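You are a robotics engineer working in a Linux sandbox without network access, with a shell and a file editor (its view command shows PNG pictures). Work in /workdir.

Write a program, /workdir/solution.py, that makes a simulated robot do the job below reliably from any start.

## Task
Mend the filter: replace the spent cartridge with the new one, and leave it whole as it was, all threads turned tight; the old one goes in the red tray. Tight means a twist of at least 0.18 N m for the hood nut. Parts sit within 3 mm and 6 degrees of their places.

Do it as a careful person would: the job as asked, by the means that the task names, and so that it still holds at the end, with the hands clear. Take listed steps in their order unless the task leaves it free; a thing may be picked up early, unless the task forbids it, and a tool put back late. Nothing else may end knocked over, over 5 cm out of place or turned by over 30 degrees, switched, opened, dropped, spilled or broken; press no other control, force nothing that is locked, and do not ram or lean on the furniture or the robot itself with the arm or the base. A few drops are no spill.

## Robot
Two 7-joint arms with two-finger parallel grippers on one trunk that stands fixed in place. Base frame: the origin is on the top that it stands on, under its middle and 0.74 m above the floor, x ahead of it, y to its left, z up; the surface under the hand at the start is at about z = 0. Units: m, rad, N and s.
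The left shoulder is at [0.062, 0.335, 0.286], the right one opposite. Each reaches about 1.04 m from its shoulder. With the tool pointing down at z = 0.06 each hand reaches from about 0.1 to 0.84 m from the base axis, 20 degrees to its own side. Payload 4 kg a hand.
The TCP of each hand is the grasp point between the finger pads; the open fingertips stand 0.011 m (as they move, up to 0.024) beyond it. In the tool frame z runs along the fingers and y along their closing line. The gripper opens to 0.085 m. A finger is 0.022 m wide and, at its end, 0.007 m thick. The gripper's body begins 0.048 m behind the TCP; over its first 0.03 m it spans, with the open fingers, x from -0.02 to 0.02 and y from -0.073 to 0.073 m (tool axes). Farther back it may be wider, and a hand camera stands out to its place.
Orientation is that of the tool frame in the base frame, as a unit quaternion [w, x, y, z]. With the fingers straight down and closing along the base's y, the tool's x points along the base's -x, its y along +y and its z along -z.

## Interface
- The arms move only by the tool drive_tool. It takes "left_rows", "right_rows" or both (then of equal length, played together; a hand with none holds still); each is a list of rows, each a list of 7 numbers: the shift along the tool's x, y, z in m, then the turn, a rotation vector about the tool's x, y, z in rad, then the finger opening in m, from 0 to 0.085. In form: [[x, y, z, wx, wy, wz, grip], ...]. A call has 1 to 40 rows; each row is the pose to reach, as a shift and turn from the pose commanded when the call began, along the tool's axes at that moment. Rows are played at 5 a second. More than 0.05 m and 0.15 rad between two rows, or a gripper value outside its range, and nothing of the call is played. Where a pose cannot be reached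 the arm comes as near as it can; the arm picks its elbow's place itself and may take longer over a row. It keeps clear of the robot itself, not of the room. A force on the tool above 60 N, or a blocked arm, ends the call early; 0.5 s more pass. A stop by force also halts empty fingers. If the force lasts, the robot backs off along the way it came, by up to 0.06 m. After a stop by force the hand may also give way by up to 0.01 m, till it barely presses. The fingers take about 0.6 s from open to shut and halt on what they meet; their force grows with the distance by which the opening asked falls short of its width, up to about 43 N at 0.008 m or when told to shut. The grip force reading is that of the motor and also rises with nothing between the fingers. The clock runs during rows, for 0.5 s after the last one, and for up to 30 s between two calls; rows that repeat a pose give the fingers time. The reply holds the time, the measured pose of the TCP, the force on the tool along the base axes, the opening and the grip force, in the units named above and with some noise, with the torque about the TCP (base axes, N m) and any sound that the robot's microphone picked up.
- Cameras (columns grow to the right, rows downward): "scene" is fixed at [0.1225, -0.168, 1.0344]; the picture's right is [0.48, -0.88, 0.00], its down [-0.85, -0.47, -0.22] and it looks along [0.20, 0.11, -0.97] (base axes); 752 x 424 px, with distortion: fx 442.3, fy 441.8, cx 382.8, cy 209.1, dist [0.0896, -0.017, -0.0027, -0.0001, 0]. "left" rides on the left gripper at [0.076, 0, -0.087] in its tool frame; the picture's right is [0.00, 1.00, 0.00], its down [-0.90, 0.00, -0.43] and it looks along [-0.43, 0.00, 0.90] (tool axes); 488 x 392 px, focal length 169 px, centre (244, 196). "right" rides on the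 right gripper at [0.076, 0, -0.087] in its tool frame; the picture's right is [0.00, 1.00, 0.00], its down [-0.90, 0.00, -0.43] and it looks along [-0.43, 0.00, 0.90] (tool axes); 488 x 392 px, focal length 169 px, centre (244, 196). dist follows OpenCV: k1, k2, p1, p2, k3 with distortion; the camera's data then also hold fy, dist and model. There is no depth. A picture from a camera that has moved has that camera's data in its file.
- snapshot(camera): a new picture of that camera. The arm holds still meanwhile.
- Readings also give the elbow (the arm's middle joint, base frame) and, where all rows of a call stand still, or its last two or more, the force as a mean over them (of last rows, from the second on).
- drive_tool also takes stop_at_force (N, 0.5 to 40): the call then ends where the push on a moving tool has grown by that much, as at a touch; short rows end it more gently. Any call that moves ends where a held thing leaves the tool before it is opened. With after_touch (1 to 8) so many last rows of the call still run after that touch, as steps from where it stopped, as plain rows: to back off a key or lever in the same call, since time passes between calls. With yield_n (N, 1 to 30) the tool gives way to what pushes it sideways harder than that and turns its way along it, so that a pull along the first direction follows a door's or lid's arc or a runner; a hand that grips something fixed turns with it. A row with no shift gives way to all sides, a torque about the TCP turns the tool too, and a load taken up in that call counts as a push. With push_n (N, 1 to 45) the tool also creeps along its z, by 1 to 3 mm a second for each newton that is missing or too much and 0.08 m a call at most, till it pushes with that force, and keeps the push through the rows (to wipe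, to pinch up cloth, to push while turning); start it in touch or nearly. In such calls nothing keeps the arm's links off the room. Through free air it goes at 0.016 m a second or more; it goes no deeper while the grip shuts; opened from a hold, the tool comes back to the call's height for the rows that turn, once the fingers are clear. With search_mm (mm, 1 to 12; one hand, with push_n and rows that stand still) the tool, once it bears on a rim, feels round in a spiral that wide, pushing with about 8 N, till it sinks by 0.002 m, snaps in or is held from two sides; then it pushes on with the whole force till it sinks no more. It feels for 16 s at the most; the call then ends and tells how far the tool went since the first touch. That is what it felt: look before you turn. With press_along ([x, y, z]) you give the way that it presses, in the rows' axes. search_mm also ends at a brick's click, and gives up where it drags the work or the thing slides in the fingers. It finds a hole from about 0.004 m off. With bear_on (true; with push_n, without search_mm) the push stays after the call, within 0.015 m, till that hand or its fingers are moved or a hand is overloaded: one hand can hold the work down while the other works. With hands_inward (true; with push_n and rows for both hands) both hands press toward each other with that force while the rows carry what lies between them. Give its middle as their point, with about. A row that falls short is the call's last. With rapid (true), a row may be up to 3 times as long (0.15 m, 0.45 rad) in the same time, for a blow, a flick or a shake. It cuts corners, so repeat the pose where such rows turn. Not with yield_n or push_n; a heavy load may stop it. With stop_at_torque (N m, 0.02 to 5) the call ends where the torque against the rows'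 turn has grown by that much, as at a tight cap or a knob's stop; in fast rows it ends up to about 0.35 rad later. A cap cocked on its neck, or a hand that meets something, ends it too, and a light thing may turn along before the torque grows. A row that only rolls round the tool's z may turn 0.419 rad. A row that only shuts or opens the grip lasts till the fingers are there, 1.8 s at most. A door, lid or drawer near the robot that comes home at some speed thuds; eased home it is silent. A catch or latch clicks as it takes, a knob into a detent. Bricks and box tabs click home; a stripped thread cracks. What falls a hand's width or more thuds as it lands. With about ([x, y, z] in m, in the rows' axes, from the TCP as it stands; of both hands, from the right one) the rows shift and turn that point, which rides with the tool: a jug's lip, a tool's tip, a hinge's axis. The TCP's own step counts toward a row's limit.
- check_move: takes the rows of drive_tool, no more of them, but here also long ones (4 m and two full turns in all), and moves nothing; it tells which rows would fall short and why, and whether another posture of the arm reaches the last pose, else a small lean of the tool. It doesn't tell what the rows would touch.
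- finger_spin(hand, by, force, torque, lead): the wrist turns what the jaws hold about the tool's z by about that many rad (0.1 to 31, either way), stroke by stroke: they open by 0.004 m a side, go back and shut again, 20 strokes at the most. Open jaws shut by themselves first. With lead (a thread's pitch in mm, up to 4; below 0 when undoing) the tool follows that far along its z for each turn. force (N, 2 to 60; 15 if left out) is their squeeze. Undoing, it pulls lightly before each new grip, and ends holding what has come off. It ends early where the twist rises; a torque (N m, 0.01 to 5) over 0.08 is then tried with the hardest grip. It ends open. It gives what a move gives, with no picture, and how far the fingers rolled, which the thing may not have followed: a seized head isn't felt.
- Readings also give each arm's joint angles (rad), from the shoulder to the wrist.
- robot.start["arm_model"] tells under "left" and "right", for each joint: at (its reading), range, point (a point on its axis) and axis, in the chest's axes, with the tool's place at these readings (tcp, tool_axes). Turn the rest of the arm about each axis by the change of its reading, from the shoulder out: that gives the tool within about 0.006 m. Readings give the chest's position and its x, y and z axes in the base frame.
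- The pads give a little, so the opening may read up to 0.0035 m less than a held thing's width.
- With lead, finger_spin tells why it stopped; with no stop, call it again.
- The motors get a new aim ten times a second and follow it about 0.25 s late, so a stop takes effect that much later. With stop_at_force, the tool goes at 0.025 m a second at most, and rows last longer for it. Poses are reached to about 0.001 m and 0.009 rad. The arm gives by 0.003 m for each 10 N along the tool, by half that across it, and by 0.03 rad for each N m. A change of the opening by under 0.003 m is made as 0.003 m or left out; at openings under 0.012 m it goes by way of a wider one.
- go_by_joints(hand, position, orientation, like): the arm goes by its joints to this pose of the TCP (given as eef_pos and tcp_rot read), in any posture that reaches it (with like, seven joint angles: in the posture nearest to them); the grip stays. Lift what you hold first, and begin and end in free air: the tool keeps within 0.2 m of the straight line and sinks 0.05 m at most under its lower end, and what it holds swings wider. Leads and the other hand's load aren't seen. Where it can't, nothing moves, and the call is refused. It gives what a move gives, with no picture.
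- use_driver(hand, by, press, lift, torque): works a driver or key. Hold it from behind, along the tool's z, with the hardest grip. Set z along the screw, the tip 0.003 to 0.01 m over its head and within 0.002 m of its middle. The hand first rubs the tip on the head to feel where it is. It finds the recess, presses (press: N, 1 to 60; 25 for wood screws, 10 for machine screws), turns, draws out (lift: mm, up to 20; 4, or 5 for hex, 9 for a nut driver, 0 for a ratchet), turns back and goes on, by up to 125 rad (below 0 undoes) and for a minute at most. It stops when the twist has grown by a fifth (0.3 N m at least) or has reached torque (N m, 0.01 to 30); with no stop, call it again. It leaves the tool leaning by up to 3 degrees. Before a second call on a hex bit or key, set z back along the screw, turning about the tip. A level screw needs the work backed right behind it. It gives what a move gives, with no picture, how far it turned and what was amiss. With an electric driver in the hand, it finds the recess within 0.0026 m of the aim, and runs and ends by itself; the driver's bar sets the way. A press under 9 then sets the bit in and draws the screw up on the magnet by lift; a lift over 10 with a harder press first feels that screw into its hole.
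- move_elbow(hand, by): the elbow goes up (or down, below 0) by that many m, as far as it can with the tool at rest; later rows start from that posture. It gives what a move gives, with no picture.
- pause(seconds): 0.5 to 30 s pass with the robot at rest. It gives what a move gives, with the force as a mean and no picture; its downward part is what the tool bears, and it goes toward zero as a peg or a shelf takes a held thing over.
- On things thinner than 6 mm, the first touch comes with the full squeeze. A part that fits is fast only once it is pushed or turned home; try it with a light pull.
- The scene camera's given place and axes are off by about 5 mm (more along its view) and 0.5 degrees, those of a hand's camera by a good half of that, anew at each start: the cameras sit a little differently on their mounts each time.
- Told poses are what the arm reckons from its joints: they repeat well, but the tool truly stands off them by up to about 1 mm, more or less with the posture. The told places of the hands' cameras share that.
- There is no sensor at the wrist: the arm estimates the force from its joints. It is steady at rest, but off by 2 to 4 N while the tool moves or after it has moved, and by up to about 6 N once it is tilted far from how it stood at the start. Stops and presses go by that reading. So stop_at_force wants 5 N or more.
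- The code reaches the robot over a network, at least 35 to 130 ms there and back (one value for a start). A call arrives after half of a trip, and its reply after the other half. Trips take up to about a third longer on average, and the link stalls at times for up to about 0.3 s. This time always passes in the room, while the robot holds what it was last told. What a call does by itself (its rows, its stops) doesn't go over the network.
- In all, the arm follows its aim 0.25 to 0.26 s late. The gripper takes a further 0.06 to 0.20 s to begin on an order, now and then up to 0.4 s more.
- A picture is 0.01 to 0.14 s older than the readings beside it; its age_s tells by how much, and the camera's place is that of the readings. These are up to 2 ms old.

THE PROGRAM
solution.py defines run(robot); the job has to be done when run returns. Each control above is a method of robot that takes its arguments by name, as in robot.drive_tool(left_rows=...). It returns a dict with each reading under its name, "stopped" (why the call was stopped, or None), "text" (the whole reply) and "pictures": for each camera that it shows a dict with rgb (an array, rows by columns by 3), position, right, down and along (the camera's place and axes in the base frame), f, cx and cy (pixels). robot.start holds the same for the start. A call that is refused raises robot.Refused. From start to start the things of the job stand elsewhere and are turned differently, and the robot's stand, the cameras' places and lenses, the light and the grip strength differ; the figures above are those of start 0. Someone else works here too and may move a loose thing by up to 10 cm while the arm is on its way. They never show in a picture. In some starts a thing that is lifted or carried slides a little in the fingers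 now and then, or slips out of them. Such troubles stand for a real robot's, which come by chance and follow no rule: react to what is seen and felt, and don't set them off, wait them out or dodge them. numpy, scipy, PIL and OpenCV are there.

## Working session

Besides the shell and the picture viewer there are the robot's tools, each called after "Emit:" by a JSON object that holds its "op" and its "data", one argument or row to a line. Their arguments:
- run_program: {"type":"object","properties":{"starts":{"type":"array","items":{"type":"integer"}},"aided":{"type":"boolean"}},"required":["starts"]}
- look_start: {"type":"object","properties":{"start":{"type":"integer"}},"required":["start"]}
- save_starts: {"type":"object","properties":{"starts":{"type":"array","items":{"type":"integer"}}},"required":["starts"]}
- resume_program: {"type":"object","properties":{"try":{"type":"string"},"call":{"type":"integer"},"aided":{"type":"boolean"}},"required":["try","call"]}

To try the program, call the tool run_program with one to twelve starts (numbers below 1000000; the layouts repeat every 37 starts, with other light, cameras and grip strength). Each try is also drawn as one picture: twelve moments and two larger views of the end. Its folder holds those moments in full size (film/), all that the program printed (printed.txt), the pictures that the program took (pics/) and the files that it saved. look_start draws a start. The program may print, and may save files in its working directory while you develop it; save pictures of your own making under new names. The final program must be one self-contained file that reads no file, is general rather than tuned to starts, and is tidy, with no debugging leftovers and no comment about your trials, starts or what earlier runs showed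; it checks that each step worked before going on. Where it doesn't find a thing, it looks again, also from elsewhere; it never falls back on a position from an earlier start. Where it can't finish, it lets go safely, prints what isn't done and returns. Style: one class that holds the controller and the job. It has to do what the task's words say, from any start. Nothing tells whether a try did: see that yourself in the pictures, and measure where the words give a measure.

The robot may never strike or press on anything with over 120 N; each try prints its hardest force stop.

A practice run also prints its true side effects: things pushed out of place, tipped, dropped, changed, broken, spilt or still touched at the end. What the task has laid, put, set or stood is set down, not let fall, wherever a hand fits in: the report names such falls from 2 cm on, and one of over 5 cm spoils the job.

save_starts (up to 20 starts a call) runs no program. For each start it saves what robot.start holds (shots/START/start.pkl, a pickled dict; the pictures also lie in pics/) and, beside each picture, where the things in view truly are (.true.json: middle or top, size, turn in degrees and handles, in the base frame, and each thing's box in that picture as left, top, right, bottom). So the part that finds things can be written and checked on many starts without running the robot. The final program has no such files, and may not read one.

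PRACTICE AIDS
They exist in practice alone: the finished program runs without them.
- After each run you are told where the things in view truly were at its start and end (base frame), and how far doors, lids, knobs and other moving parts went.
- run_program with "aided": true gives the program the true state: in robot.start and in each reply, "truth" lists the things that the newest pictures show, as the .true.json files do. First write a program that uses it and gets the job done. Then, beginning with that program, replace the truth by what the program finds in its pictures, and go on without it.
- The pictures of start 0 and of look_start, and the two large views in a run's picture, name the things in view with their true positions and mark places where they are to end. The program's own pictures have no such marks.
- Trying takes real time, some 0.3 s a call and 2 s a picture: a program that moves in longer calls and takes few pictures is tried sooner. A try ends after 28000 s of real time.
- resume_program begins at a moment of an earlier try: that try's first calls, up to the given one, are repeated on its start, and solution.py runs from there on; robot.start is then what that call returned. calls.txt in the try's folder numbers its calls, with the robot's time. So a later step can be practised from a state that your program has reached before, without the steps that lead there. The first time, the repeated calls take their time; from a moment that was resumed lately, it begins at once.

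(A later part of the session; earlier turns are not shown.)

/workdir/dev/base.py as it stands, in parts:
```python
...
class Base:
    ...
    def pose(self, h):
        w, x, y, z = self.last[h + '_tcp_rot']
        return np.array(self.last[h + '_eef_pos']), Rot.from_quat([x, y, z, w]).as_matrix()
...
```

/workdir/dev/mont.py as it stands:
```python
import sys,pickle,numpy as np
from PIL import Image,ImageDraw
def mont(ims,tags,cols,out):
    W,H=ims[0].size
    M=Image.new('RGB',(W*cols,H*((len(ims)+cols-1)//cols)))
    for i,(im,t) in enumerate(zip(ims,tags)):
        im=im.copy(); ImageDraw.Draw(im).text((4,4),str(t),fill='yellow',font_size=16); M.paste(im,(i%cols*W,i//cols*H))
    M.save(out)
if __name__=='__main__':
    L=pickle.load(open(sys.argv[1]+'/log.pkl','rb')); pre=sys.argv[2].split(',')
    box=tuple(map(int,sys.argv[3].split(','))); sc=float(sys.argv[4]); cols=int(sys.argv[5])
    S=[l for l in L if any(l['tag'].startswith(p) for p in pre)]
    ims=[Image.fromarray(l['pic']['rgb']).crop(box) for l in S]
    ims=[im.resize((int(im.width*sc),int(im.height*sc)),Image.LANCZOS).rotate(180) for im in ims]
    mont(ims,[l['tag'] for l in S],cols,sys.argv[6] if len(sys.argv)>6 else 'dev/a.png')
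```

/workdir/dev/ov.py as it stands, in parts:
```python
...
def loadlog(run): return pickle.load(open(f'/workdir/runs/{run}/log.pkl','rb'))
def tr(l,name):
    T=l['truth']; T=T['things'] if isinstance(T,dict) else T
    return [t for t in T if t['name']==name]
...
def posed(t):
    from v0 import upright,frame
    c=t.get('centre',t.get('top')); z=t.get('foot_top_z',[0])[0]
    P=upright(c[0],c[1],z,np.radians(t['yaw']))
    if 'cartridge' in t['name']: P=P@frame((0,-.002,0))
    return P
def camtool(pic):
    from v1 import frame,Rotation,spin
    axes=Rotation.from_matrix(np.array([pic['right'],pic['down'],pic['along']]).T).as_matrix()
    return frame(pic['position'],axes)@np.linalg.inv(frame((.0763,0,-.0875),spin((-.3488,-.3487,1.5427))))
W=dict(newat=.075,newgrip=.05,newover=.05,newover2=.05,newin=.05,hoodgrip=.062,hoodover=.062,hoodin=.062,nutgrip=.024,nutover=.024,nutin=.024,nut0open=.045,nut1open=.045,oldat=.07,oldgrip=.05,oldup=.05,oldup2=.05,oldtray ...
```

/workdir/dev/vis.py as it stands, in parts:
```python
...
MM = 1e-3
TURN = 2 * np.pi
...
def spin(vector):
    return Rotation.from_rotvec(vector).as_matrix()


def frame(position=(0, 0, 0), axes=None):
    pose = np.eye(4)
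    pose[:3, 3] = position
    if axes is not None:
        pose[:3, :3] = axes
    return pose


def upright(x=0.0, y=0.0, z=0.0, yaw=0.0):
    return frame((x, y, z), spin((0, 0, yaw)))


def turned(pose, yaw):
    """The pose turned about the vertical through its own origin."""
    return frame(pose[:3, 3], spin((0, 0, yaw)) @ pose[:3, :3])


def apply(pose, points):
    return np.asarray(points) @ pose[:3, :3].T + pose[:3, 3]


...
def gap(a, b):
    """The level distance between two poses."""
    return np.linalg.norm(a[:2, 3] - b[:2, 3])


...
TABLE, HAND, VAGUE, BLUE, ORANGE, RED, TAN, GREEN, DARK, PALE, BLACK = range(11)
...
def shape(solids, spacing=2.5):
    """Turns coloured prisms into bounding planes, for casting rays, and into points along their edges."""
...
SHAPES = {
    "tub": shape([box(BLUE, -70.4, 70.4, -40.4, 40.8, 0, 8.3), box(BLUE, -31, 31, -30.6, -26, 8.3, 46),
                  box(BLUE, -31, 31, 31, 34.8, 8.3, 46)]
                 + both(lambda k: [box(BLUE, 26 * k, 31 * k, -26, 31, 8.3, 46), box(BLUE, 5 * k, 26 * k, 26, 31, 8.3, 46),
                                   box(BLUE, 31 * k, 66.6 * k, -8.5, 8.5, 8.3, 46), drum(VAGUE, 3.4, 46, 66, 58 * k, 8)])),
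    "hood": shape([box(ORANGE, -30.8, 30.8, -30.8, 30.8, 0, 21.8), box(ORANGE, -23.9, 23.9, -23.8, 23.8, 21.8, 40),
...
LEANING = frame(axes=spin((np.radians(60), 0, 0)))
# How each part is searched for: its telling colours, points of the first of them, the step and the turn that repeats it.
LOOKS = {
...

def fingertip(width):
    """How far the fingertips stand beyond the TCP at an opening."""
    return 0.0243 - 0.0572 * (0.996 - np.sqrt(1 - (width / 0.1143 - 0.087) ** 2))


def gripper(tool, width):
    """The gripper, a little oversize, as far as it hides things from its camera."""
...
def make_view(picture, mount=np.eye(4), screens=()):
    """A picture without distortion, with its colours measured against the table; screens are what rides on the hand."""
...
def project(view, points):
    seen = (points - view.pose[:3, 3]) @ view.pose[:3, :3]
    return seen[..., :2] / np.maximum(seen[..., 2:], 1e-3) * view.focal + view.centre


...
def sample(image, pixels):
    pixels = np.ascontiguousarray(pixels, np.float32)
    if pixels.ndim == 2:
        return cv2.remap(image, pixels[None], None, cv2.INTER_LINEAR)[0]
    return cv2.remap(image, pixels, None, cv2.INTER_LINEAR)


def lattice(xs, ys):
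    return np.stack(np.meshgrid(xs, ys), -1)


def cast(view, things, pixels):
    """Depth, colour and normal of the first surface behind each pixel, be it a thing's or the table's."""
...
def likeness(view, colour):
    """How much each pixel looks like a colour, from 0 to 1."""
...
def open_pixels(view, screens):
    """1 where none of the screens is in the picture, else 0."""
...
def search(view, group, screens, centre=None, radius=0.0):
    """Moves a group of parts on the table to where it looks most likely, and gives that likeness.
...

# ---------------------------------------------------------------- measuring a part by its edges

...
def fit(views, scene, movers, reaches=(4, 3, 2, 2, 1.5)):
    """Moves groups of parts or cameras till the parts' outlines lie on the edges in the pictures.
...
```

Emit:
{"op": "resume_program", "data": {
  "try": "014_start0",
  "call": 296,
  "aided": true
}}

```text
start 0: the program ran to its end; ended at 665 s after 121 calls; force stops 0; side effects: none; picture: runs/015_start0/film.png
truly, at the start (base frame, m): filter tub middle [0.236, -0.107, 0.033], turned -54.0 degrees; new cartridge middle [0.376, -0.126, 0.028], turned 65.0 degrees; fan hood middle [0.236, -0.107, 0.066], turned -54.0 degrees; hood nut middle [0.202, -0.06, 0.072], turned -54.0 degrees; hood nut middle [0.27, -0.154, 0.072], turned -54.0 degrees; red tray top [0.31, 0.127, 0.004], turned -102.0 degrees; fume filter leaflet middle [0.619, -0.176, 0.133], turned -91.0 degrees; extruder cover middle [0.39, -0.495, 0.007], turned -84.0 degrees; extruder body middle [0.38, -0.595, 0.011], turned -98.0 degrees; tension lever middle [0.27, -0.529, 0.007], turned -80.0 degrees; scrap tray middle [0.31, 0.127, 0.013], turned -102.0 degrees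; extruder leaflet middle [0.609, -0.73, 0.133], turned -90.0 degrees; pivot bush middle [0.28, -0.62, 0.008], turned -90.0 degrees
truly, at the end (base frame, m): filter tub middle [0.216, -0.133, 0.033], turned -69.0 degrees; fan hood middle [0.215, -0.134, 0.066], turned -69.0 degrees; hood nut middle [0.196, -0.079, 0.072], turned -89.0 degrees; hood nut middle [0.211, 0.059, 0.021], turned -159.0 degrees; spent cartridge middle [0.311, 0.13, 0.032], turned -11.0 degrees; red tray top [0.31, 0.127, 0.004], turned -102.0 degrees; scrap tray middle [0.31, 0.127, 0.013], turned -102.0 degrees; extruder body middle [0.38, -0.595, 0.011], turned -98.0 degrees; extruder cover middle [0.39, -0.495, 0.007], turned -84.0 degrees; tension lever middle [0.27, -0.529, 0.007], turned -80.0 degrees; extruder leaflet middle [0.609, -0.73, 0.133], turned -90.0 degrees; fume filter leaflet middle [0.619, -0.176, 0.133], turned -91.0 degrees
```

```bash
cd /workdir && cat runs/015_start0/log.txt
```

```text
begin t546.3 z0.0960 w0.0381 F0.4 T-0.06 yaw113.2 None [([0.232, -0.107, 0.033], -41.0), ([0.188, -0.069, 0.072], 1.0)]
   rest [-0.06, -0.05, -0.06, -0.06, -0.07] [-0.5, -0.22, 0.17]
   rest [-0.18, -0.18, -0.17, -0.19, -0.18] [0.5, 0.54, 0.25]
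p10_0 t566.1 z0.1025 w0.0240 F12.1 T-0.02 yaw-75.3 None [([0.235, -0.107, 0.033], -42.0), ([0.192, -0.069, 0.072], -8.0)]
p10_1 t567.3 z0.1025 w0.0240 F8.6 T-0.06 yaw-84.0 None [([0.235, -0.107, 0.033], -42.0), ([0.192, -0.069, 0.072], -16.0)]
p10_2 t568.5 z0.1025 w0.0240 F9.9 T-0.07 yaw-92.4 None [([0.235, -0.107, 0.033], -42.0), ([0.192, -0.069, 0.072], -25.0)]
p10_3 t569.8 z0.1025 w0.0240 F9.2 T0.11 yaw-100.7 None [([0.235, -0.107, 0.033], -42.0), ([0.192, -0.069, 0.072], -33.0)]
p10_4 t571.0 z0.1024 w0.0240 F9.3 T0.37 yaw-109.3 None [([0.235, -0.107, 0.033], -42.0), ([0.192, -0.069, 0.072], -41.0)]
p10_5 t572.2 z0.1024 w0.0240 F7.8 T0.4 yaw-117.7 None [([0.235, -0.108, 0.033], -42.0), ([0.192, -0.069, 0.072], -49.0)]
p10_6 t573.5 z0.1021 w0.0243 F8.7 T0.25 yaw-126.3 None [([0.234, -0.111, 0.033], -45.0), ([0.193, -0.07, 0.072], -57.0)]
   rest [0.19, 0.14, 0.09, 0.11, 0.11] [-0.34, 0.66, 8.4]
   rest [-0.03, -0.02, -0.03, -0.01, -0.02] [0.63, 0.97, 1.85]
open t588.0 z0.1029 w0.0381 F0.5 T-0.04 yaw-82.0 None [([0.234, -0.112, 0.033], -46.0), ([0.193, -0.07, 0.072], -58.0)]
   rest [0.02, -0.01, 0.02, 0.02, 0.04] [2.02, 0.78, 1.26]
p15_0 t596.5 z0.1033 w0.0243 F15.0 T0.22 yaw-90.0 None [([0.229, -0.119, 0.033], -53.0), ([0.194, -0.073, 0.072], -65.0)]
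   rest [0.11, 0.09, 0.07, 0.06, 0.06] [2.27, -0.11, 15.46]
   rest [0.01, 0.02, 0.01, 0.01, 0.03] [-0.9, -0.72, 1.09]
open t611.4 z0.1029 w0.0381 F-0.1 T-0.1 yaw-45.6 None [([0.228, -0.119, 0.033], -53.0), ([0.194, -0.073, 0.072], -66.0)]
   rest [-0.08, -0.07, -0.03, 0.04, -0.08] [-0.21, 0.39, 0.06]
p20_0 t619.9 z0.1026 w0.0248 F21.4 T0.37 yaw-53.2 None [([0.228, -0.119, 0.033], -53.0), ([0.194, -0.073, 0.072], -71.0)]
p20_1 t621.1 z0.1009 w0.0257 F14.0 T0.26 yaw-62.1 None [([0.228, -0.119, 0.033], -53.0), ([0.194, -0.073, 0.072], -72.0)]
p20_2 t622.3 z0.0987 w0.0259 F18.0 T0.11 yaw-71.0 None [([0.228, -0.119, 0.033], -53.0), ([0.194, -0.073, 0.072], -72.0)]
p20_3 t623.6 z0.0970 w0.0257 F15.5 T0.06 yaw-80.0 None [([0.228, -0.119, 0.033], -53.0), ([0.194, -0.073, 0.072], -72.0)]
p20_4 t624.9 z0.0953 w0.0243 F18.5 T-0.18 yaw-88.9 None [([0.228, -0.119, 0.033], -53.0), ([0.194, -0.073, 0.072], -72.0)]
p20_5 t626.2 z0.0943 w0.0240 F16.7 T0.32 yaw-96.5 None [([0.228, -0.12, 0.033], -54.0), ([0.194, -0.073, 0.072], -72.0)]
p20_6 t627.5 z0.0938 w0.0243 F19.8 T0.33 yaw-105.1 None [([0.223, -0.126, 0.033], -60.0), ([0.195, -0.075, 0.072], -79.0)]
   rest [0.3, 0.16, 0.13, 0.1, 0.09] [3.15, -0.58, 19.6]
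   rest [-0.09, -0.07, -0.08, -0.08, -0.08] [-0.75, 0.82, 0.55]
open t642.0 z0.1028 w0.0381 F-0.4 T-0.1 yaw-61.0 None [([0.222, -0.125, 0.033], -61.0), ([0.194, -0.075, 0.072], -80.0)]
   rest [-0.1, -0.04, 0.0, -0.09, -0.1] [-0.3, 3.26, 0.74]
p15_0 t650.5 z0.1026 w0.0243 F13.8 T0.26 yaw-69.1 None [([0.216, -0.133, 0.033], -69.0), ([0.196, -0.079, 0.072], -89.0)]
   rest [0.18, 0.14, 0.11, 0.1, 0.09] [0.14, 0.62, 12.87]
   rest [0.03, 0.01, 0.0, 0.02, 0.01] [-1.02, -0.26, -0.56]
open t665.0 z0.1027 w0.0383 F-1.6 T-0.12 yaw-24.8 None [([0.216, -0.133, 0.033], -69.0), ([0.196, -0.079, 0.072], -89.0)]
```

```bash
cd /workdir && python - <<'E'
import re
s=open('dev/vis.py').read()
a=s.index('# How each part is searched for'); b=s.index('def fingertip')
s=s[:a]+'''# How each part is searched for: its telling colours, points of the first of them, the size of that patch and the step,
# the turn that repeats the part, and the least likeness that counts as a find.
LOOKS = {
    "tub": Record(colours=(BLUE,), anchors=[(0, 0, 20)], size=50, step=8, period=np.pi, sure=0.6),
    "hood": Record(colours=(ORANGE,), anchors=[(0, 0, 25)], size=30, step=6, period=np.pi, sure=0.6),
    "nut": Record(colours=(DARK,), anchors=[(0, 0, 30)], size=12, step=4, period=TURN, sure=0.7),
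    "new cartridge": Record(colours=(DARK,), anchors=[(0, 0, 56)], size=16, step=2, period=np.pi / 2, sure=0.48),
    "spent cartridge": Record(colours=(TAN,), anchors=[(0, 0, 40)], size=25, step=6, period=np.pi / 2, sure=0.6),
    "tray": Record(colours=(RED,), anchors=[(0, 0, 12)], size=45, step=8, period=np.pi, sure=0.8),
    "leaflet": Record(colours=(ORANGE, PALE), anchors=[(134, 59, 0), (3, 80, 0)], size=22, step=8, period=TURN, sure=0.8),
}
# The label that tells a keyed part's front: its colour, the least share of that, and where it is.
LABELS = {"tub": Record(colour=PALE, least=0.1, x=(-22, 22), y=-30.6, z=(32, 40)),
          "new cartridge": Record(colour=GREEN, least=0.15, x=(-20, 20), y=-25.1, z=(41, 53))}


def part(kind, pose=None, **more):
    return Record(kind=kind, shape=SHAPES[kind], pose=pose, **more)


def besides(things, group):
    return [thing for thing in things if all(thing is not member for member in group)]


'''+s[b:]
a=s.index('# ---------------------------------------------------------------- measuring a part by its edges')
s=s[:a]+'''def label_share(view, scene, kind, pose):
    """How much of a part's label shows where it would be at this pose."""
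    label = LABELS[kind]
    x, z = lattice(np.linspace(*label.x, 20), np.linspace(*label.z, 5)).reshape(-1, 2).T
    points = apply(pose, np.c_[x, np.full(len(x), label.y), z] * MM)
    pixels = project(view, points)
    way = view.pose[:3, 3] - points.mean(0)
    if -way @ pose[:3, 1] < 0.2 * np.linalg.norm(way):
        return 0.0
    shows = np.linalg.norm(cast(view, scene + view.screens, pixels).point - points, axis=1) < 0.02
    return (sample(likeness(view, label.colour).astype(np.float32), pixels).ravel() * shows).mean()


def bare_table(view, places):
    """Which of these level places show as plain table."""
    light = cv2.GaussianBlur(view.tint[..., 2], (0, 0), 0.8)
    rough = cv2.morphologyEx(light, cv2.MORPH_GRADIENT, np.ones((3, 3)))
    plain = (np.hypot(view.tint[..., 0], view.tint[..., 1]) < 0.14) & (light > -0.6) & (light < 0.3) & (rough < 0.12)
    points = np.dstack([places, np.zeros(places.shape[:2])])
    near = np.linalg.norm(points - view.pose[:3, 3], axis=2) < 0.003 * view.focal[0]
    return near & (sample(plain * open_pixels(view, view.screens), project(view, points)) > 0.9)


'''+s[a:]
open('dev/vis.py','w').write(s)
E
cat > dev/t8.py <<'E'
from ov import *
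from vis import *
import time
NM={'tub':'filter tub','hood':'fan hood','nut':'hood nut','new cartridge':'new cartridge','spent cartridge':'spent cartridge'}
m=np.load('mount.npy'); M=frame(m[:3],spin(m[3:]))
def load(l):
    w=W.get(l['tag'],.085); v=make_view(l['pic'],M,[gripper(camtool(l['pic']),w)])
    sc=[part(k,posed(t)) for k,n in NM.items() for t in tr(l,n)]+[part('tray',upright(.31,.127,0,np.radians(-102+90)))]
    return v,sc
if __name__=='__main__':
  for run in ('004_start0','007_start0','008_start0','009_start0'):
    for l in loadlog(run):
        if l['cam']!='left': continue
        v,sc=load(l); out='%-10s'%l['tag']
        for t in sc:
            if t.kind in LABELS and gap(t.pose,v.pose)<.25:
                out+=' '+t.kind[:3]+' '+' '.join('%.2f'%label_share(v,sc,t.kind,turned(t.pose,y)) for y in np.arange(0,6.2,LOOKS[t.kind].period))
        for t in sc:
            if t.kind in('nut','spent cartridge','hood') and t.pose[2,3]<.007 and gap(t.pose,v.pose)<.25:
                P=t.pose; t.pose=upright(.04,-.03)@P
                s=search(v,[t],v.screens+besides(sc,[t]),t.pose[:2,3],.13); e0=gap(t.pose,P)*1e3
                fit([v],sc,[([t],(.01,.01,0,0,0,.1))]); out+=' | %s %.2f %.1f %.2f %.1f'%(t.kind[:3],s,e0,t.fitted,gap(t.pose,P)*1e3); t.pose=P
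        print(out,flush=True)
E
cd dev && python t8.py
```

```text
leaflet    tub 0.00 0.00 new 0.00 0.00 0.00 0.00
cart155    tub 0.00 0.00 new 0.00 0.00 0.00 0.00
cart200    tub 0.00 0.00 new 0.00 0.00 0.00 0.00
cart245    tub 0.00 0.00 new 0.00 0.00 0.00 0.00
cart290    tub 0.00 0.00 new 0.91 0.00 0.00 0.00
cart335    tub 0.00 0.00 new 0.95 0.00 0.00 0.00
cart380    tub 0.00 0.00 new 0.89 0.00 0.00 0.00
cart425    tub 0.00 0.00 new 0.00 0.00 0.00 0.00
filt396    tub 0.00 0.00 new 0.00 0.00 0.00 0.00
filt351    tub 0.00 0.00 new 0.00 0.00 0.00 0.00
filt306    tub 0.00 0.00 new 0.00 0.00 0.00 0.00
filt261    tub 0.00 0.00 new 0.00 0.00 0.00 0.00
filt216    tub 0.34 0.00 new 0.00 0.00 0.00 0.00
filt171    tub 0.46 0.00 new 0.00 0.00 0.00 0.00
filt126    tub 0.00 0.00 new 0.00 0.00 0.00 0.00
nut0up     tub 0.00 0.00
nut0low    tub 0.00 0.00 new 0.00 0.00 0.00 0.00
nut0open   tub 0.00 0.00 new 0.00 0.00 0.00 0.00 | nut 0.82 1.1 0.96 0.8
nut0left   tub 0.00 0.00 new 0.00 0.00 0.00 0.00 | nut 0.78 1.7 0.88 1.2
at         tub 0.00 0.00 new 0.00 0.00 0.00 0.00 | nut 0.84 0.0 0.95 0.6
undone     tub 0.00 0.00 new 0.00 0.00 0.00 0.00 | nut 0.84 0.8 0.93 0.8
nut1up     tub 0.00 0.00 new 0.00 0.00 0.00 0.00 | nut 0.85 0.8 0.93 0.8
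nut1low    tub 0.00 0.00
nut1open   tub 0.00 0.00 | nut 0.78 1.1 0.92 0.6
nut1left   tub 0.00 0.00 | nut 0.73 2.2 0.91 1.6
nonuts270  tub 0.39 0.00 new 0.00 0.00 0.00 0.00 | nut 0.82 0.8 0.94 0.9 | nut 0.41 123.1 0.22 124.4
nonuts225  tub 0.00 0.00 new 0.00 0.00 0.00 0.00 | nut 0.86 0.9 1.00 1.3 | nut 0.85 0.0 0.90 1.1
nonuts180  tub 0.00 0.00 new 0.00 0.00 0.00 0.00 | nut 0.83 1.2 0.97 1.0 | nut 0.82 0.0 0.91 1.0
hoodat     tub 0.00 0.00 new 0.00 0.00 0.00 0.00 | nut 0.84 0.9 0.95 0.7 | nut 0.86 0.8 0.83 0.6
hoodgrip   tub 0.00 0.00 new 0.00 0.00 0.00 0.00 | nut 0.84 0.8 0.95 0.8 | nut 0.86 1.1 0.85 0.8
hoodup     tub 0.00 0.00 new 0.00 0.00 0.00 0.00 | nut 0.83 1.4 0.97 0.9 | nut 0.85 0.0 0.87 0.9
hoodup2    tub 0.00 0.00 new 0.00 0.00 0.00 0.00 | nut 0.83 1.4 0.97 1.4 | nut 0.84 0.8 0.93 1.5
parked     tub 0.00 0.00 new 0.00 0.00 0.00 0.00 | hoo 0.96 0.8 0.86 1.0 | nut 0.58 94.6 0.15 93.4 | nut 0.62 136.0 0.23 136.9
open180    tub 0.00 0.00 new 0.00 0.00 0.00 0.00 | nut 0.80 1.2 0.90 0.9 | nut 0.83 0.0 0.94 1.1
open225    tub 0.34 0.00 new 0.00 0.00 0.00 0.00 | nut 0.72 8.1 0.91 1.1 | nut 0.85 0.9 0.89 1.3
open270    tub 0.33 0.00 new 0.00 0.00 0.00 0.00 | nut 0.78 0.8 0.88 0.9 | nut 0.49 123.1 0.20 123.3
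open360    tub 0.00 0.00 new 0.00 0.00 0.00 0.00 | hoo 0.98 1.8 0.81 1.7 | nut 0.75 1.1 0.76 0.4 | nut 0.44 162.6 0.04 164.8
open450    tub 0.00 0.00 new 0.00 0.00 0.00 0.00 | hoo 0.19 103.9 0.02 104.8 | nut 0.72 0.8 0.89 0.3 | nut 0.80 2.2 0.96 0.8
oldat      tub 0.30 0.00 new 0.00 0.00 0.00 0.00 | nut 0.60 21.8 0.14 21.7 | nut 0.38 126.1 0.25 123.8
oldgrip    tub 0.42 0.00 new 0.00 0.00 0.00 0.00 | nut 0.61 21.8 0.20 18.8 | nut 0.39 126.1 0.23 123.8
oldup      tub 0.34 0.00 new 0.00 0.00 0.00 0.00 | nut 0.81 1.8 0.84 1.2 | nut 0.42 147.7 0.32 145.3
oldup2     tub 0.29 0.00 new 0.00 0.00 0.00 0.00 | nut 0.59 131.5 0.30 131.6 | nut 0.32 154.8 0.31 154.5
oldtray    tub 0.00 0.00 new 0.00 0.00 0.00 0.00 | hoo 0.96 2.4 0.81 1.7 | nut 0.75 2.2 0.86 0.4 | nut 0.72 2.2 0.92 0.5
oldleft    tub 0.00 0.00 new 0.00 0.00 0.00 0.00 | hoo 0.97 1.4 0.77 1.0 | nut 0.71 2.2 0.96 1.0 | nut 0.69 2.7 0.92 0.7 | spe 0.00 50.0 0.09 52.2
empty450   tub 0.00 0.00 new 0.00 0.00 0.00 0.00 | hoo 0.00 50.0 0.00 50.0 | nut 0.74 4.5 0.34 3.6 | nut 0.81 1.4 0.94 1.1
empty405   tub 0.00 0.00 new 0.00 0.00 0.00 0.00 | hoo 0.46 84.0 0.02 84.0 | nut 0.69 0.9 0.88 0.7 | nut 0.86 2.2 0.98 1.1 | spe 0.00 50.0 0.00 50.0
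empty360   tub 0.00 0.00 new 0.00 0.00 0.00 0.00 | hoo 0.99 0.8 0.92 1.3 | nut 0.72 0.0 0.77 0.3 | nut 0.44 163.7 0.06 162.8
empty270   tub 0.30 0.00 new 0.00 0.00 0.00 0.00 | nut 0.77 0.8 0.89 0.9 | nut 0.44 156.9 0.02 156.8
empty225   tub 0.00 0.00 new 0.00 0.00 0.00 0.00 | nut 0.46 12.8 0.47 13.0 | nut 0.86 0.0 0.91 1.1
empty180   tub 0.00 0.00 new 0.00 0.00 0.00 0.00 | nut 0.80 0.9 0.93 0.7 | nut 0.84 0.0 0.93 0.7 | spe 0.00 50.0 0.03 46.3
emptytop   tub 0.00 0.00 new 0.00 0.00 0.00 0.00 | hoo 0.97 1.0 0.85 1.8 | nut 0.77 0.0 0.93 0.3 | nut 0.90 1.1 0.99 0.5
newat      tub 0.00 0.00 new 0.97 0.00 0.00 0.00 | hoo 0.97 1.4 0.93 1.5 | nut 0.61 96.0 0.39 97.9
newgrip    tub 0.00 0.00 new 0.96 0.00 0.00 0.00 | hoo 0.97 1.4 0.94 1.4 | nut 0.60 95.9 0.41 98.0
newover    tub 0.26 0.00 new 0.68 0.00 0.00 0.00 | nut 0.50 2.2 0.88 0.9 | nut 0.37 150.7 0.35 153.2
newover2   tub 0.14 0.00 new 0.81 0.00 0.00 0.00 | nut 0.75 1.1 0.85 0.9 | nut 0.42 147.3 0.31 145.7
newin      tub 0.21 0.00 new 0.68 0.00 0.00 0.00 | nut 0.61 20.7 0.26 16.8 | nut 0.31 92.9 0.09 94.5
newleft    tub 0.16 0.00 new 0.72 0.00 0.00 0.00 | nut 0.79 0.0 0.93 1.0 | nut 0.41 117.8 0.18 123.1
hoodgrip   tub 0.00 0.00 new 0.00 0.00 0.00 0.00 | hoo 0.96 0.2 0.85 0.5 | nut 0.51 8.9 0.10 9.6 | nut 0.55 137.2 0.07 137.8 | spe 0.00 50.0 0.07 48.2
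hoodover   tub 0.00 0.00 new 0.00 0.00 0.00 0.00 | nut 0.83 1.2 0.96 1.1 | nut 0.85 1.1 0.92 1.1 | spe 0.00 50.0 0.00 48.3
hoodin     tub 0.00 0.00 new 0.00 0.00 0.00 0.00 | nut 0.84 0.8 0.96 0.9 | nut 0.86 1.8 0.85 0.9 | spe 0.00 50.0 0.00 48.8
hoodleft   tub 0.00 0.00 new 0.00 0.00 0.00 0.00 | nut 0.83 1.4 0.96 1.3 | nut 0.84 1.1 0.91 1.7 | spe 0.00 50.0 0.06 50.5
nutgrip    tub 0.00 0.00 new 0.00 0.00 0.00 0.00 | nut 0.85 0.9 0.91 1.2 | nut 0.80 3.8 0.72 0.9 | spe 0.30 44.8 0.06 44.0
nutover    tub 0.00 0.00 new 0.00 0.00 0.00 0.00 | nut 0.76 1.2 0.80 0.9 | spe 0.00 50.0 0.00 50.0
nutin      tub 0.00 0.00 new 0.00 0.00 0.00 0.00 | nut 0.76 1.2 0.78 0.8 | spe 0.00 50.0 0.00 50.0
```

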